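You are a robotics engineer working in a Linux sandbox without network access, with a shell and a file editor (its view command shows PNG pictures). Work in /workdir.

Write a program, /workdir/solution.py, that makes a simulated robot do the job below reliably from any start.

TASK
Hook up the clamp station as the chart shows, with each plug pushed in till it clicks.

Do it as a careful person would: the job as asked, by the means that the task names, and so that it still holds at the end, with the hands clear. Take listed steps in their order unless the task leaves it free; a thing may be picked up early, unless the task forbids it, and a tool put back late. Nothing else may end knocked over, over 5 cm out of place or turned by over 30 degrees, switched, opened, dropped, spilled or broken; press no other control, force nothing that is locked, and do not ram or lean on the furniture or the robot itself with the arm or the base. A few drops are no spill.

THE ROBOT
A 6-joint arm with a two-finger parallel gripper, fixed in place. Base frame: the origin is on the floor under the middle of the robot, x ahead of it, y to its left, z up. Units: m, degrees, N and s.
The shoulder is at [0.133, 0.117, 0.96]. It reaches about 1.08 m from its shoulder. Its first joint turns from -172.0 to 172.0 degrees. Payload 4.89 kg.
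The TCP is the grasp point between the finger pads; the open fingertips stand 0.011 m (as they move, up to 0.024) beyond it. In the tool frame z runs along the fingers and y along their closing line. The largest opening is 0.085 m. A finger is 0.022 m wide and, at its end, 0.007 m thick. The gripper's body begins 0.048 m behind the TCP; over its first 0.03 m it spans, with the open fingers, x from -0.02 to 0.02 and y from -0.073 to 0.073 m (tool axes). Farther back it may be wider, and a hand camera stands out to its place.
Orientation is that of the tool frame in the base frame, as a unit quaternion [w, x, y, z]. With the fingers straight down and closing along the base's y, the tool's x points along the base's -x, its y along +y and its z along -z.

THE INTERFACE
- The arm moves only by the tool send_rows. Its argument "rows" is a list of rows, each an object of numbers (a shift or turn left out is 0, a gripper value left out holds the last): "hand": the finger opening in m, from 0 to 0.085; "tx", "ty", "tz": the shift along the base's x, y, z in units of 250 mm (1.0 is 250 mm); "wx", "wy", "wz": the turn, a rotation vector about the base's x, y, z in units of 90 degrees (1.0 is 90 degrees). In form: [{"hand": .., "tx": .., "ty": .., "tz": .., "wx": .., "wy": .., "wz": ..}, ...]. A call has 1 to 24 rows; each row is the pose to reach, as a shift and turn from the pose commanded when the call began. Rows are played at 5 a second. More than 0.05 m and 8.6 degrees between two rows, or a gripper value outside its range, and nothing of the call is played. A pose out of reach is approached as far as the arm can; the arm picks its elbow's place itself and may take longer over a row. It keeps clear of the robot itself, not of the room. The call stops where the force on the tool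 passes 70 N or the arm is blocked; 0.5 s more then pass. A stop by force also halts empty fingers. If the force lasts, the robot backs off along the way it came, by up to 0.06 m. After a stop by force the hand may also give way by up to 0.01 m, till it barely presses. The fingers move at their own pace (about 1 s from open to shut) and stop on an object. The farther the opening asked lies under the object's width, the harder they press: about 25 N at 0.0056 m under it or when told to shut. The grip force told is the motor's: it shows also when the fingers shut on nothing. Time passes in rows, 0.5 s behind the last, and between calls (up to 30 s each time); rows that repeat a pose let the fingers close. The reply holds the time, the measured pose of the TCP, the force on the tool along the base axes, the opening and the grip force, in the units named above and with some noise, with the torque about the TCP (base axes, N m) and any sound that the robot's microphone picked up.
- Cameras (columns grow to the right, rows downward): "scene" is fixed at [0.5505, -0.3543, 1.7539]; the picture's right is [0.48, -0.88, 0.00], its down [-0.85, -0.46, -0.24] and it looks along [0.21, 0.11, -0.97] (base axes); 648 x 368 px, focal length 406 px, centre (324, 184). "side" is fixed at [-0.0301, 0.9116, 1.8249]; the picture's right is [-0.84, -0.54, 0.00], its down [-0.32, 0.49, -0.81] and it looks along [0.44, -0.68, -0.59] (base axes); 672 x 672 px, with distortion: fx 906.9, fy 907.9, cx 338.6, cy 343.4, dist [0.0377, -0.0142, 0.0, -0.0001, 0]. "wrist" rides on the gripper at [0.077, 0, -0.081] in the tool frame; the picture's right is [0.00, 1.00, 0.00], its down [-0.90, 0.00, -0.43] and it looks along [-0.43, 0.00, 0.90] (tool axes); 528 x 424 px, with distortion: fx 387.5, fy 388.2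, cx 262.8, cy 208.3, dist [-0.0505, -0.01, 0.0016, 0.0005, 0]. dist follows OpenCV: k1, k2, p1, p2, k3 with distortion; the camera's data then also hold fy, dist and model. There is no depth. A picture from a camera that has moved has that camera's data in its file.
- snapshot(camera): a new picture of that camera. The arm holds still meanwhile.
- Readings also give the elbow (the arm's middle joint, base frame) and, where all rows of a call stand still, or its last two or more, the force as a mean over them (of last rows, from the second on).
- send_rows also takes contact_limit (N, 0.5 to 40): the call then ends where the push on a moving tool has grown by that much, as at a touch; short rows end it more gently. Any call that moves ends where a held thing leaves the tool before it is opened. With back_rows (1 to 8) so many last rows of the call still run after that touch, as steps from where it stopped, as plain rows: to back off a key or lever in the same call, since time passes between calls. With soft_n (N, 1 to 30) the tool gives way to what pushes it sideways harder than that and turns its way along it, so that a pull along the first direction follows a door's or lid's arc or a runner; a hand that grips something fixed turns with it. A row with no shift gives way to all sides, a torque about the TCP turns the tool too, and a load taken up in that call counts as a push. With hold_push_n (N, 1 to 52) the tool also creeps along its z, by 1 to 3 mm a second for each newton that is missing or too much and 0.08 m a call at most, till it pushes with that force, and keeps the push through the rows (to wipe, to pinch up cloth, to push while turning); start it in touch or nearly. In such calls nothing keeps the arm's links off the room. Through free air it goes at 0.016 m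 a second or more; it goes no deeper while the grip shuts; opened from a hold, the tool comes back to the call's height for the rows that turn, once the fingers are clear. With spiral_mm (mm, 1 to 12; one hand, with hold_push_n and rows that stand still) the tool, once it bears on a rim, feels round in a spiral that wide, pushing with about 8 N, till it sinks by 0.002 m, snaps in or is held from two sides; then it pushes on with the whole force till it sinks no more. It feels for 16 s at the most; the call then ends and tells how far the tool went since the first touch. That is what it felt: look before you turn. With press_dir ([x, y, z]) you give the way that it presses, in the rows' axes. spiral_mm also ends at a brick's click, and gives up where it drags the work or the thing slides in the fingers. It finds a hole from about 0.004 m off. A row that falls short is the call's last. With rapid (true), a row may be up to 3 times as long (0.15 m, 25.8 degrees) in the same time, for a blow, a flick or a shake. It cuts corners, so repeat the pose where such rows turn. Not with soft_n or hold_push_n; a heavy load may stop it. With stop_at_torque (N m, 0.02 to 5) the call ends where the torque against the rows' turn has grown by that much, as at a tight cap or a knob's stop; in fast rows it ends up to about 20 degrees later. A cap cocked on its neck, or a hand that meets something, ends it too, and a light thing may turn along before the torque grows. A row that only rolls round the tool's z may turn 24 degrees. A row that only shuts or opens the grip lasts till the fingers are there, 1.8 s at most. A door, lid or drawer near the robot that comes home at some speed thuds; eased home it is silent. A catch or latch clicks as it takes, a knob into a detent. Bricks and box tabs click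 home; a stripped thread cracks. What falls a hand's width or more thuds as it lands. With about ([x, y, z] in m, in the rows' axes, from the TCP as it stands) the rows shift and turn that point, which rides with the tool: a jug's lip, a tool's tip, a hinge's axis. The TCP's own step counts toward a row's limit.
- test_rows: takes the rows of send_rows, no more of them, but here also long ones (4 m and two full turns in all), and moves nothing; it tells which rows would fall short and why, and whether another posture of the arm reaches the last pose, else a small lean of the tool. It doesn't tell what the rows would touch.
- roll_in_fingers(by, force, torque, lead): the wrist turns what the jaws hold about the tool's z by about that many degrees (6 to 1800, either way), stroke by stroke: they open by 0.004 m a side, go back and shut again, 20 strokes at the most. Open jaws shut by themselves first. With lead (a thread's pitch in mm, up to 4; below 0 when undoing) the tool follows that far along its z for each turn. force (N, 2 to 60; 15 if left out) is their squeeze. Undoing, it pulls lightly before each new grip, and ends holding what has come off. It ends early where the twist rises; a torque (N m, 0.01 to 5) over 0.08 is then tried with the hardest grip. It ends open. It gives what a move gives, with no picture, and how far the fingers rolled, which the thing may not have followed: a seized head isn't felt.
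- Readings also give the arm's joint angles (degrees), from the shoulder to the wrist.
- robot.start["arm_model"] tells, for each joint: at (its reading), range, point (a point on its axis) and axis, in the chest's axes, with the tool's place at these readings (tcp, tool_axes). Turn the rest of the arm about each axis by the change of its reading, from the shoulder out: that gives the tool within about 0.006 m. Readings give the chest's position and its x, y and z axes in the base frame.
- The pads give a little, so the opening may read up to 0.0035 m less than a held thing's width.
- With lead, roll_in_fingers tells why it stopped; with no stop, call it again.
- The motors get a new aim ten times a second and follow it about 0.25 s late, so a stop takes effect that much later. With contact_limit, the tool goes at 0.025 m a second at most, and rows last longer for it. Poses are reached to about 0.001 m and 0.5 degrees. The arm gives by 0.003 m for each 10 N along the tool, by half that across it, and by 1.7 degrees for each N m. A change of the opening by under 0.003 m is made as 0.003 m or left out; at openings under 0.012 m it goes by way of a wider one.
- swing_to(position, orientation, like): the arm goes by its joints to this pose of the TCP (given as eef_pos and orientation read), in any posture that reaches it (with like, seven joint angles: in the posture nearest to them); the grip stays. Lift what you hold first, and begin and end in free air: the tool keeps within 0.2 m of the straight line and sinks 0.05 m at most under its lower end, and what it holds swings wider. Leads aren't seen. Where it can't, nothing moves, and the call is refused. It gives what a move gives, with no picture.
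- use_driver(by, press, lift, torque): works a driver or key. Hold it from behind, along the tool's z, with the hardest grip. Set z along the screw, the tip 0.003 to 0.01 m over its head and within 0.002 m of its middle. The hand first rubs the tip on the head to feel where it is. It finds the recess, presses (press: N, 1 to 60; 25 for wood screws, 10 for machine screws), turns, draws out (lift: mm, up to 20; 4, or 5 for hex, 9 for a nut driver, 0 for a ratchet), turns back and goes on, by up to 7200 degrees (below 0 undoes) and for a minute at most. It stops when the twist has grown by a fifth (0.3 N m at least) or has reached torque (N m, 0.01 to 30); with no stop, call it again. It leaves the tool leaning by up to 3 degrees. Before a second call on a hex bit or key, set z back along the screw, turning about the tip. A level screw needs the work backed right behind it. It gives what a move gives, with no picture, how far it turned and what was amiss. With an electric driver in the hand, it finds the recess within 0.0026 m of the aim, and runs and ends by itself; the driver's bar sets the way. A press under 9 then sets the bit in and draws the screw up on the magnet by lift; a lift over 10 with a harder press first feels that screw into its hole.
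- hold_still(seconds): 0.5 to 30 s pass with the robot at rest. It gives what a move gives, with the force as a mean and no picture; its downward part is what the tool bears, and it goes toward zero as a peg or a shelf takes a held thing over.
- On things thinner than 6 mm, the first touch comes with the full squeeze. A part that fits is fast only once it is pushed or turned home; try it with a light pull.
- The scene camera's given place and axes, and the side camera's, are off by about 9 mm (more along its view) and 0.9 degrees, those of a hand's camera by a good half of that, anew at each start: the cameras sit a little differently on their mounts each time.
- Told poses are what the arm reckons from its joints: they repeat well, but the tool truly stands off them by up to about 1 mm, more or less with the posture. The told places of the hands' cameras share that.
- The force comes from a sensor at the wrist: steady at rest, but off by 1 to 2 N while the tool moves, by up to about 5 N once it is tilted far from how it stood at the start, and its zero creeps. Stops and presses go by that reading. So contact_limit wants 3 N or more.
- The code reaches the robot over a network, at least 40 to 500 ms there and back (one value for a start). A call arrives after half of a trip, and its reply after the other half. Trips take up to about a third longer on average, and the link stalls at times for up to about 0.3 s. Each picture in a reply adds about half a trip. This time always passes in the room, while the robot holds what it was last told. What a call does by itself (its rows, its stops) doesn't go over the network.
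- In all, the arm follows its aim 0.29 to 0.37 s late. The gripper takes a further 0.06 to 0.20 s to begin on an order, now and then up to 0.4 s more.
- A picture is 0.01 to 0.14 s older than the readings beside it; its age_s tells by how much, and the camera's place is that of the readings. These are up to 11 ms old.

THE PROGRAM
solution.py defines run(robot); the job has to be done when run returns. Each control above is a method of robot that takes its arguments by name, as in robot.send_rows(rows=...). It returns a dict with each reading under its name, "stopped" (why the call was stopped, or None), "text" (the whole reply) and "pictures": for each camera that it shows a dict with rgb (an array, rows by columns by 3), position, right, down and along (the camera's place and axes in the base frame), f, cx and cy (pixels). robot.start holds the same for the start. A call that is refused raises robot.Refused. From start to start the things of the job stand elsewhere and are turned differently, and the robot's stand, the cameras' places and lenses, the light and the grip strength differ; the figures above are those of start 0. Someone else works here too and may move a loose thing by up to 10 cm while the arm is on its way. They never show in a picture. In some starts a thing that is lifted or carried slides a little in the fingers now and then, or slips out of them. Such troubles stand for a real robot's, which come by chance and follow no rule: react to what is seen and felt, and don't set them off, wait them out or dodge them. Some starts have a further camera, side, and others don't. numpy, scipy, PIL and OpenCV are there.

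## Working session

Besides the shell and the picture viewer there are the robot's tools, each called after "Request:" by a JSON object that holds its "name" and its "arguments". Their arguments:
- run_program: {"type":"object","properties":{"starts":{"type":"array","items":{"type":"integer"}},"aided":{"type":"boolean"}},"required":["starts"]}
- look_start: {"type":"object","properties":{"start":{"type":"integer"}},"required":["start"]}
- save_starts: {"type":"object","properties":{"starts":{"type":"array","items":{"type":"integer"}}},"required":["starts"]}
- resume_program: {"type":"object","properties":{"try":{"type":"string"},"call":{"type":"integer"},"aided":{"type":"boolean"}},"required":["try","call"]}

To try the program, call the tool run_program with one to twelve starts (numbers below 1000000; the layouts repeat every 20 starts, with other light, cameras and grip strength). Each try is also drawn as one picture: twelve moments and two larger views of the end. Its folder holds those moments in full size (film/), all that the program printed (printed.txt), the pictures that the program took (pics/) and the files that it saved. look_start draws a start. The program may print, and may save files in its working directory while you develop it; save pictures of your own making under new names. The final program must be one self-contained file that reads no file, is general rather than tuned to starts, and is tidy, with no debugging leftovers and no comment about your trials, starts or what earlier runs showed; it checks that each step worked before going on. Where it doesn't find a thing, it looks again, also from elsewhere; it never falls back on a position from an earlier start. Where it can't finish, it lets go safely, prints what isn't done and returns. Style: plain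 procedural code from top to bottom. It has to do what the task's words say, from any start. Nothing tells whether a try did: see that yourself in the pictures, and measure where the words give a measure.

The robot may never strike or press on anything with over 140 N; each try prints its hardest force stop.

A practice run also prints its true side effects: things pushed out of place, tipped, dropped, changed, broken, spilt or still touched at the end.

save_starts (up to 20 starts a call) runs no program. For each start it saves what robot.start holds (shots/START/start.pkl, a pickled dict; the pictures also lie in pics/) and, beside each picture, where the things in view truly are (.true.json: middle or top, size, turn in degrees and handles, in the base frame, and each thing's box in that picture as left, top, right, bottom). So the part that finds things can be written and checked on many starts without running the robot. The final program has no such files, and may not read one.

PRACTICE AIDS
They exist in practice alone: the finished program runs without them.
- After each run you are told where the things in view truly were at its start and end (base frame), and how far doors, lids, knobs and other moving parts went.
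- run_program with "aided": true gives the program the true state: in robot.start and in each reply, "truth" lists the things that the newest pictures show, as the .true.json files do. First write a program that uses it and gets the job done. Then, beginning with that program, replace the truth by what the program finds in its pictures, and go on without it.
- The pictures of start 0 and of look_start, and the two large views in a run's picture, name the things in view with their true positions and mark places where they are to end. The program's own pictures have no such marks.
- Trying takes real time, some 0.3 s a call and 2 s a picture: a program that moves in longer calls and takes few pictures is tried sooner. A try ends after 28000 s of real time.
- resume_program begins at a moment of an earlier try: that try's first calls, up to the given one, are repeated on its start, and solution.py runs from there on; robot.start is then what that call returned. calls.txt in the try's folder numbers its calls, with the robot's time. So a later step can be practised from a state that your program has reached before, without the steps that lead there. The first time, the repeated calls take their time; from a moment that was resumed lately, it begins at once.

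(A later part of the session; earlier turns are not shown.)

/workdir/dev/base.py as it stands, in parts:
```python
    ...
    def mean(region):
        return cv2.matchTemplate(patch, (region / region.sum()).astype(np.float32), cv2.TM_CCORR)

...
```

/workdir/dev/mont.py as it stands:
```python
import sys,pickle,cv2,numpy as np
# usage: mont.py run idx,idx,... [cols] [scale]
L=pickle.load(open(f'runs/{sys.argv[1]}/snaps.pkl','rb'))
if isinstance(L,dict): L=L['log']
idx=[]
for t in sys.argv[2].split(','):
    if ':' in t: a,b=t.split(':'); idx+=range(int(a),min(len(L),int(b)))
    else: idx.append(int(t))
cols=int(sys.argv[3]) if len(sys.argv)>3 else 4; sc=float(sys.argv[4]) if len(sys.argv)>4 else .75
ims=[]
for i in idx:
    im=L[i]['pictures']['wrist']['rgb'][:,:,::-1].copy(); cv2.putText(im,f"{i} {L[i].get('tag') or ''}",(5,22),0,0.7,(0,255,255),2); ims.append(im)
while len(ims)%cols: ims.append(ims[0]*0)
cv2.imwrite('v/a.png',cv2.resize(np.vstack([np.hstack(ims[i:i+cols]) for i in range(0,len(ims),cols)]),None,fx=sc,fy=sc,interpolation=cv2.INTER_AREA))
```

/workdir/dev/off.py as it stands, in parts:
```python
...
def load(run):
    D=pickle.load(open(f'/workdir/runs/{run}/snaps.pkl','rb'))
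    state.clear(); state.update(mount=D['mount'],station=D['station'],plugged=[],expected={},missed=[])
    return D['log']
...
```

```bash
cd /workdir; cat > dev/tops.py <<'E'
import sys,json,cv2,numpy as np
ims=[]
for s in sys.argv[1].split(','):
    d=json.load(open(f'shots/{s}/pics/000_scene.json')); im=cv2.imread(f'shots/{s}/pics/000_scene.png')
    T=json.load(open(f'shots/{s}/pics/000_scene.true.json'))
    T=T if isinstance(T,list) else T.get('things',T)
    P=np.array([t['centre'] for t in T if 'plug' in t['name']])
    c=P.mean(0)
    y,x=np.meshgrid(c[1]+np.arange(0.4,-0.4,-0.00125),c[0]+np.arange(0.17,-0.2,-0.00125))
    q=np.stack([x,y,0*x+0.745],-1)-d['position']
    z=q@d['along']; u=d['cx']+d['f']*(q@d['right'])/z; v=d['cy']+d['f']*(q@d['down'])/z
    o=cv2.remap(im,u.astype('f4'),v.astype('f4'),cv2.INTER_CUBIC); cv2.putText(o,s,(5,22),0,.7,(0,255,255),2); ims.append(o)
while len(ims)%2: ims.append(ims[0]*0)
cv2.imwrite('v/a.png',np.vstack([np.hstack(ims[i:i+2]) for i in range(0,len(ims),2)]))
E
python dev/tops.py 1,4,6,8,10,19,12,2
```

```text
(no output)
```

View /workdir/v/a.png

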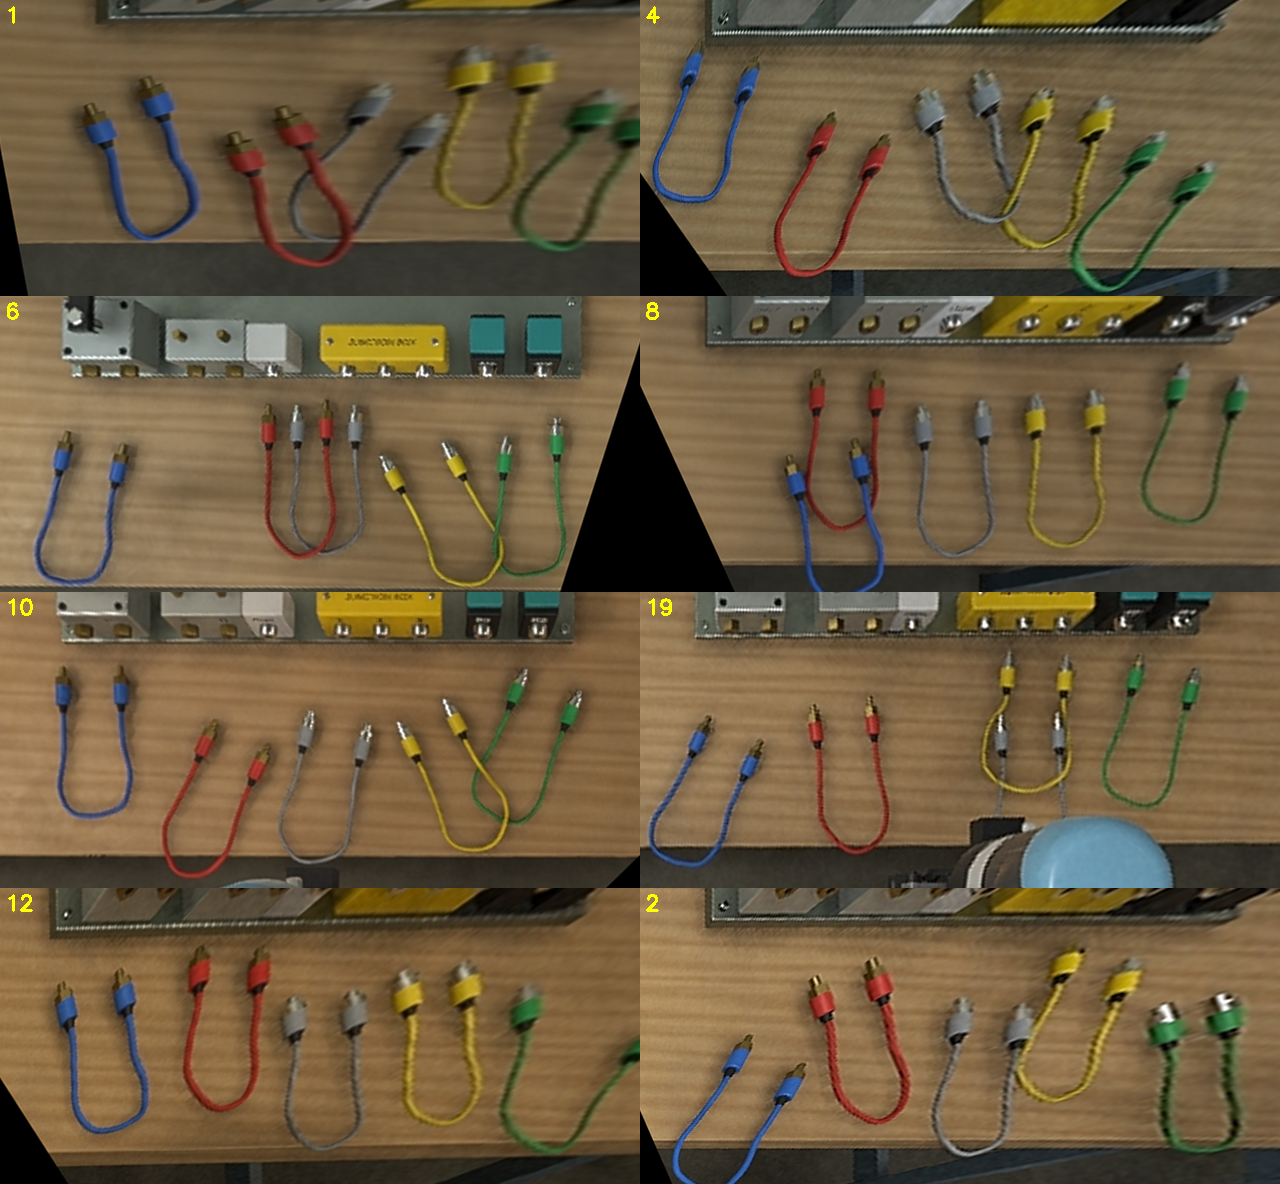

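```bash
cd /workdir; sed -n '/^\[107|/,/^\[140/p' runs/011_start6/log.txt | cut -c1-130 | head -24;  sed -n '/^\[288|/,/^\[320/p' runs/011_start6/log.txt | cut -c1-130 | grep -E "down|hover|<-|bring"; python - <<'E'
import pickle,numpy as np
np.set_printoptions(suppress=True,precision=3)
s=pickle.load(open('shots/0/start.pkl','rb'))
print(s['arm_model'])
L=pickle.load(open('runs/011_start6/snaps.pkl','rb'))['log']
print(L[301].keys())
E
```

```text
[288|795] SENSOR K1 <- green [-269, -4, 2, -180, -15] {'cost': 8.646, 'total': 13.457, 'lean': 30.0, 'ahead': -0.004, 'gap': 0.034
[289|798]   hover sc 0.94 e 0.94 d [ 1.   1.  -0.   0.3 -0.4] err [3.1, -4.1, 0.1, -406.9, 1.4]
[289|800]   down [-0.1  0.5  0.6] F[0.2, 0.0, 1.4] gap 0.0343
[301|834] BOX 3 <- green [-195, 14, 13, 149, -12] {'cost': 0.888, 'total': 1.483, 'lean': 22.0, 'ahead': 0.0, 'gap': 0.034, 'side'
[302|837]   hover sc 1.00 e 0.85 d [ 0.8  0.6 -0.   0.4 -0.1] err [1.7, -0.1, -0.1, 1.2, 0.5]
[302|839]   down [  7.4   3.  115.4] F[-0.6, -0.3, 0.3] gap 0.0343
[306|850] BOX 3 <- green [-195, 13, 13, 149, -12] {'cost': 13.375, 'total': 13.969, 'lean': 22.0, 'ahead': 0.0, 'gap': 0.034, 'sid
[307|853]   hover sc 1.00 e 0.88 d [ 1.1  0.6 -0.   0.1 -0.5] err [1.9, -0.1, 0.1, 0.9, 0.1]
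[307|855]   down [  7.1   3.3 115.9] F[-0.3, 0.0, 0.1] gap 0.0336
[312|870]   down [ 0.3 -0.3 -1.3] F[-1.1, 0.0, 0.2] gap 0.0161
[317|885] BOX 3 <- green [-221, -95, 9, 154, 1] {'cost': 0.0, 'total': 0.488, 'lean': 15.0, 'ahead': 0.0, 'gap': 0.034, 'side': -0
[318|888]   hover sc 1.00 e 0.79 d [ 0.5  0.4 -0.   0.5 -0.3] err [0.9, -0.1, -0.2, -0.2, 0.5]
[318|890]   down [ 14.1  12.4 126.7] F[-0.2, -0.5, -0.3] gap 0.034
[322|901] BOX 3 <- green [-221, -95, 9, 155, 1] {'cost': 12.0, 'total': 12.491, 'lean': 15.0, 'ahead': 0.0, 'gap': 0.034, 'side': 
[323|904]   hover sc 1.00 e 0.85 d [ 0.9  0.9 -0.   0.2 -0.7] err [1.3, 0.0, -0.3, -0.2, 0.1]
[323|906]   down [  7.9  10.6 127.2] F[-0.2, -0.5, -0.2] gap 0.0343
[328|921]   down [ 0.1 -0.3 -0.4] F[-0.2, 0.1, 2.9] gap 0.0163
[333|936] BOX 3 <- green [-190, -92, 9, 134, 1] {'cost': 0.0, 'total': 0.459, 'lean': 15.0, 'ahead': 0.0, 'gap': 0.034, 'side': -0
[334|939]   hover sc 1.00 e 0.88 d [ 0.8  0.4 -0.   0.1 -0.7] err [1.1, -0.5, -0.3, 0.4, 0.4]
[334|941]   down [13.2 -5.7 83.5] F[-0.6, -0.8, -0.5] gap 0.0348
[338|952] BOX 3 <- green [-190, -92, 9, 134, 1] {'cost': 12.0, 'total': 12.459, 'lean': 15.0, 'ahead': 0.0, 'gap': 0.034, 'side': 
[339|955]   hover sc 1.00 e 0.88 d [ 0.8  0.6 -0.   0.4 -0.1] err [1.2, -0.3, -0.4, 0.8, 0.6]
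[339|957]   down [13.  -7.8 92.4] F[-0.4, -0.3, -0.1] gap 0.0343
{'at': [-31.9, -0.87, 0.0, 95.74, 94.99, 89.94, -31.87], 'range': [[-170.0, 170.0], [-95.0, 112.0], [0.0, 0.0], [2.0, 164.0], [-66.0, 273.0], [-170.0, 170.0], [-175.0, 175.0]], 'point': [[0.06, 0.0, 0.0], [0.1329, 0.1172, 0.0], [0.1329, 0.1172, 0.0], [0.0582, 0.0093, 0.425], [0.3898, -0.1971, 0.3916], [0.4569, -0.0893, 0.3916], [0.5421, -0.1421, 0.2918]], 'axis': [[0.0, 0.0, 1.0], [0.5285, 0.8489, 0.0], [0.0, 0.0, 0.0], [0.5285, 0.8489, 0.0], [-0.5285, -0.8489, 0.0], [-0.8489, 0.5285, -0.002], [0.0022, -0.0003, -1.0]], 'slides': [False, False, False, False, False, False, False], 'tcp': [0.5424, -0.1422, 0.1498], 'tool_axes': [[-1.0, 0.0006, -0.0022], [0.0006, 1.0, -0.0003], [0.0022, -0.0003, -1.0]]}
dict_keys(['stopped', 'text', 'taken', 'truth', 'pictures', 'p', 'R', 'gap', 'tag', 'extra', 'time'])
```

```bash
cd /workdir; grep -E "^\[1(1[0-9]|2[0-9]|3[0-9])\|" runs/011_start6/log.txt | cut -c1-130 | head -24; cat dev/t1.py dev/off.py; python dev/mont.py 011_start6 157,160,161,177,179,180,286,288 4 0.6
```

```text
[110|350]   plug yellow [-41, -36, 9, -31, 0] sc 0.91 e 0.79 cost 49.3 path 1
[115|360]   plug green [-159, -128, 9, -74, 0] sc 1.00 e 0.98 cost 0.0 path 17
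[115|360]   plug green [-117, -117, 8, -96, 1] sc 0.99 e 0.96 cost 17.1 path 15
[115|360] DRAG green -> [-170, -187, 9] at [-116, -63, 9] to [-217, -159, 30] turn 60 cost 9.6
[116|364]   down [-0.7  0.2 -0.4] F[-0.5, 0.3, 2.7] gap 0.0163
[117|368]   pulled [ 0.3 -0.   1.2] F[0.1, 0.8, 2.0] gap 0.0036
[121|379]   plug green [-180, -215, 9, -67, -1] sc 0.99 e 0.95 cost 0.0 path 20
[121|379] DRAG green -> [-170, -245, 9] at [-195, -180, 8] to [-209, -240, 30] turn 60 cost 3.4
[122|383]   down [-0.6 -0.4 -0.6] F[-1.3, 1.5, 4.0] gap 0.0156
[123|387]   pulled [-0.2 -0.1  0.2] F[-0.2, 1.0, -0.1] gap 0.0036
[132|408]   plug green [-259, -190, 8, -99, 0] sc 0.98 e 0.97 cost 2.5 path 15
[132|408] DRAG green -> [-170, -190, 9] at [-242, -123, 5] to [-220, -143, 30] turn 60 cost 5.4
[133|412]   down [ 0.2 -0.1 -0.8] F[-0.8, 0.3, 2.5] gap 0.0163
[134|416]   pulled [ 0.3 -0.2  0.4] F[-0.2, 0.8, -0.3] gap 0.004
from off import *
ims=[]
for a in sys.argv[1:]:
    run,i,c=a.split(':'); ims.append(show_scan(load(run),int(i),c))
cv2.imwrite('/workdir/v/a.png',cv2.resize(np.vstack(ims),None,fx=.75,fy=.75,interpolation=cv2.INTER_AREA))
import sys,pickle,cv2,numpy as np
sys.path.insert(0,'/workdir')
import solution as S
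from solution import *
def load(run):
    D=pickle.load(open(f'/workdir/runs/{run}/snaps.pkl','rb'))
    state.clear(); state.update(mount=D['mount'],station=D['station'],plugged=[],expected={},missed=[])
    return D['log']
def view(L,i):
    make_view(L[max(0,i-1)]['pictures']['wrist'])
    return make_view(L[i]['pictures']['wrist'],L[i]['gap'])
BGR=dict(red=(0,0,255),blue=(255,80,0),grey=(140,140,140),yellow=(0,220,255),green=(0,180,0))
def draw_map(cables,plugs,middle):
    im=np.full((424,528,3),255,np.uint8)
    m=station_local(middle)
    def px(p):
        l=station_local(p); return np.stack([264+(l[...,1]-m[1])*1700, 230+(l[...,0]-m[0])*1400],-1).astype(int), np.stack([264+(l[...,1]-m[1])*1700, 420-(l[...,2]+0.052)*1400],-1).astype(int)
    for c,P in cables.items():
        for q in px(P):
            for u,v in q: cv2.circle(im,(int(u),int(v)),1,BGR[c],-1)
    for p in plugs:
        if 'path' in p:
            for q in px(p['path']): cv2.polylines(im,[q.astype(np.int32)],False,(255,0,255),1)
        a=direction(*p['pose'][3:]); q=px(np.array([p['pose'][:3]-a*.02,p['pose'][:3]+a*.035]))
        for r in q: cv2.arrowedLine(im,tuple(map(int,r[0])),tuple(map(int,r[1])),(0,0,0),1)
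    return im
def show_scan(L,i,colour,middle=None):
    V=[view(L,k) for k in range(i,i+(4 if L[i]['extra']['middle'] is L[min(i+3,len(L)-1)]['extra']['middle'] and L[min(i+3,len(L)-1)]['tag']=='scan' else 3))]
    ex=L[i].get('extra')
    if ex: middle=ex['middle']; state['plugged']=ex['plugged']
    P=study(V,colour,middle)
    state['text']=[]
    if P:
        job,w=plan_connection(P); print(i,*state['text'],job['socket'],round(job['total'],1),'lean',job['lean'])
        d=plan_drag(w['plug']) if job['total']>15 else None
        if d: print('   drag',loc(d['place']),'->',loc(d['goal']),'turn',round(d['turn']),'cost',round(d['cost'],1))
    else: print(i,'none')
    st=state['study']
    return np.hstack([np.clip(v['rgb'][:,:,::-1],0,255).astype(np.uint8) for v in V]+[draw_map(st['cables'],st['plugs'],middle)])
```

View /workdir/v/a.png

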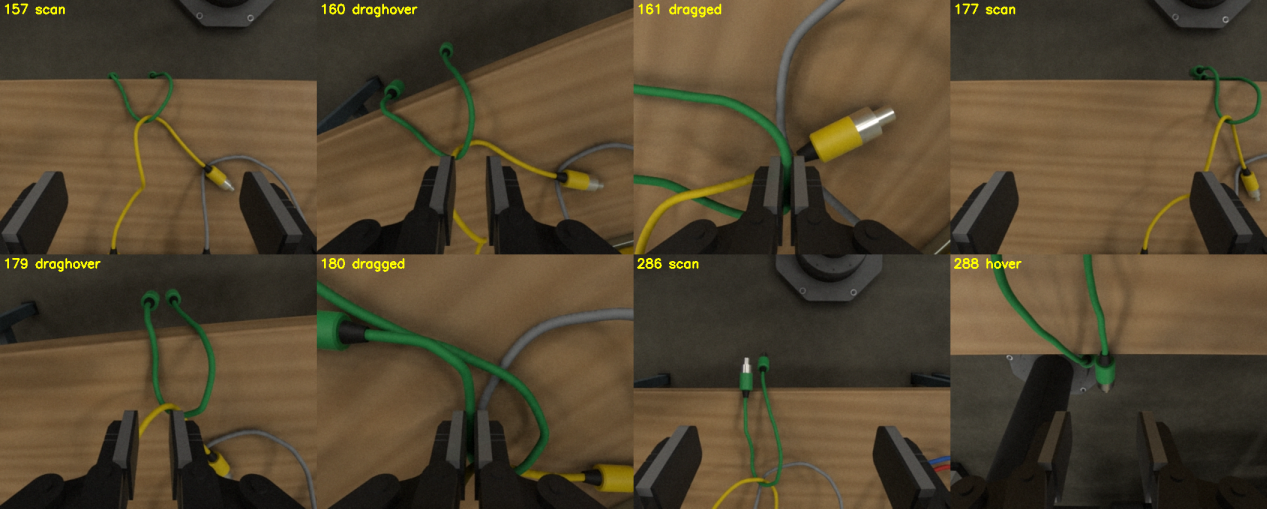

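```bash
cd /workdir; grep -h seen runs/011_start6/log.txt runs/011_start7/log.txt| cut -c1-120 | tail -22; grep -h "push5" runs/011_start*/log.txt | awk '{print $4}' | sort -n | tr '\n' ' '; grep -hE "SPIRAL" runs/011_start*/log.txt | sed -E 's/.*short ([-0-9.]+).*too=\[([^]]*)\].*/\1 \2/' | tr '\n' ';'
```

```text
[265|729]   seen VALVE COIL short 0.3 sc 0.89 e 0.65 [-23, 133, 52, 2, 0] [0.9, 1.0, 0.1, -2.0, -1.0]
[265|729]   seen BOX 2 short 0.1 sc 0.94 e 0.65 [-23, 0, 51, 0, 2] [0.8, -0.1, 1.2, -1.0, -2.0]
[269|737]   seen SENSOR F1 short 1.4 sc 0.97 e 0.98 [-24, -119, 52, -2, 1] [1.8, -1.4, 0.0, 2.0, 0.0]
[343|968]   seen VALVE A short 0.1 sc 0.99 e 0.84 [-23, 227, 53, 0, 0] [0.6, -0.2, 0.0, -0.0, 0.0]
[343|968]   seen CLAMP SHUT short 0.4 sc 0.96 e 0.64 [-23, 353, 53, 1, 0] [0.6, -0.0, 0.0, -1.0, 0.0]
[343|968]   seen CLAMP OPEN short 0.1 sc 0.99 e 0.87 [-23, 307, 52, 0, 0] [0.6, -0.2, 0.0, -0.0, 0.0]
[343|968]   seen VALVE B short 0.1 sc 0.96 e 0.64 [-23, 181, 52, 0, 1] [0.6, -0.2, 0.0, -0.0, 0.0]
[347|976]   seen VALVE COIL short 0.5 sc 0.89 e 0.65 [-23, 133, 52, 2, 0] [0.9, 1.0, 0.1, -2.0, -1.0]
[347|976]   seen BOX 2 short 1.1 sc 0.92 e 0.71 [-24, 0, 51, -1, 4] [0.8, -0.2, 1.4, -0.0, -4.0]
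[347|976]   seen BOX 1 short 0.8 sc 0.66 e 0.96 [-23, 44, 52, 4, 0] [-10.7, 1.4, 0.1, -184.0, -1.0]
[351|984]   seen SENSOR F1 short 1.5 sc 0.96 e 0.99 [-24, -119, 52, -2, 1] [1.8, -1.4, 0.1, 2.0, -1.0]
[351|984]   seen SENSOR K1 short 0.0 sc 0.96 e 0.64 [-23, -185, 53, 0, 0] [0.8, -0.1, 0.0, -1.0, 0.0]
[105|344]   seen VALVE B short 0.4 sc 0.96 e 0.68 [-23, 181, 53, -1, -1] [-1.6, 0.9, -0.4, 1.1, 0.0]
[105|344]   seen CLAMP OPEN short -0.2 sc 0.99 e 0.95 [-22, 307, 53, 0, 0] [-1.8, 1.1, -0.4, 0.1, 0.0]
[105|344]   seen CLAMP SHUT short -0.2 sc 0.97 e 0.73 [-22, 353, 52, 0, 0] [-1.9, 1.2, -0.4, -0.9, 0.0]
[105|344]   seen VALVE A short 0.0 sc 0.99 e 0.86 [-23, 227, 53, 0, 0] [-1.7, 1.1, -0.4, 0.1, 0.0]
[109|352]   seen VALVE COIL short 0.4 sc 0.90 e 0.75 [-23, 134, 52, 0, 1] [-1.2, 1.1, -0.4, 0.1, 0.0]
[109|352]   seen BOX 1 short 0.6 sc 0.96 e 0.94 [-23, 46, 53, 1, -2] [-1.1, 1.2, -0.5, -0.9, 1.0]
[109|352]   seen BOX 2 short 0.5 sc 0.92 e 0.66 [-23, 0, 53, 0, 0] [-1.0, 1.1, -0.5, 0.1, 1.0]
[113|360]   seen SENSOR F1 short 0.6 sc 0.99 e 0.97 [-23, -120, 53, 0, 0] [-0.8, 1.1, -0.4, 0.1, 0.0]
[113|360]   seen BOX 3 short 0.7 sc 0.97 e 0.75 [-23, -46, 53, 1, -1] [-1.9, 1.1, -0.4, 0.1, 0.0]
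[113|360]   seen SENSOR K1 short 0.6 sc 0.94 e 0.64 [-23, -185, 52, 0, -1] [-0.7, 1.1, -0.4, 0.1, 0.0]
7.1 7.4 7.6 7.7 7.7 7.8 7.8 7.9 7.9 7.9 8.0 8.0 8.3 8.6 8.8 8.9 9.0 9.0 9.2 9.5 9.6 9.8 9.8 9.9 9.9 10.1 10.2 10.2 10.3 10.3 10.4 10.4 10.6 10.9 10.9 11.0 11.0 11.0 11.2 11.2 11.3 11.3 11.6 11.8 11.8 12.1 12.2 12.2 12.3 12.5 12.7 12.8 12.8 12.8 12.8 13.3 13.6 14.0 15.2 -1.6 0.0151, -0.0009, 0.0013;-1.8 0.0138, -0.001, 0.0005;-0.2 0.0143, -0.0002, 0.0015;2.7 0.013, -0.0014, 0.0029;0.1 0.01, -0.0005, 0.0012;1.9 0.0108, -0.0011, 0.0044;0.5 0.009, -0.0006, 0.0011;-1.7 0.011, -0.0002, 0.001;-0.5 0.0139, 0.0001, 0.0016;-0.1 0.0106, 0.0002, 0.0017;0.0 0.0108, 0.0002, 0.0019;-0.8 0.0107, 0.0003, 0.0015;0.0 0.0118, 0.001, 0.0;1.8 0.0107, 0.0003, 0.0015;-0.3 0.0089, -0.0002, 0.0018;-0.3 0.0095, 0.0004, 0.0014;-0.6 0.0101, -0.0001, 0.0021;0.5 0.009, 0.0001, 0.0017;-0.9 0.0132, 0.0004, 0.0024;-0.5 0.0123, -0.0001, 0.0012;-0.1 0.0105, -0.0002, 0.0022;-0.5 0.0101, -0.0003, 0.0013;-0.3 0.0098, 0.0005, 0.0007;-0.4 0.009, -0.0001, 0.0014;-0.3 0.011, 0.0, 0.002;-0.5 0.0157, -0.0001, 0.0016;1.4 0.0113, 0.0003, 0.0017;3.0 0.0089, -0.0011, 0.001;4.0 0.0099, -0.0014, 0.0055;0.2 0.0084, -0.0013, 0.001;-1.3 0.0144, -0.0001, 0.0008;-1.0 0.0139, 0.0007, 0.0011;0.1 0.0139, -0.0001, 0.0018;-0.2 0.0086, 0.0001, 0.0013;-0.0 0.009, -0.0006, 0.0017;3.3 0.0131, 0.0003, 0.0045;-1.6 0.014, -0.0001, 0.0009;4.1 0.0079, -0.0012, 0.0037;0.5 0.0089, -0.0003, 0.0011;-0.4 0.0097, -0.0007, 0.0015;
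```

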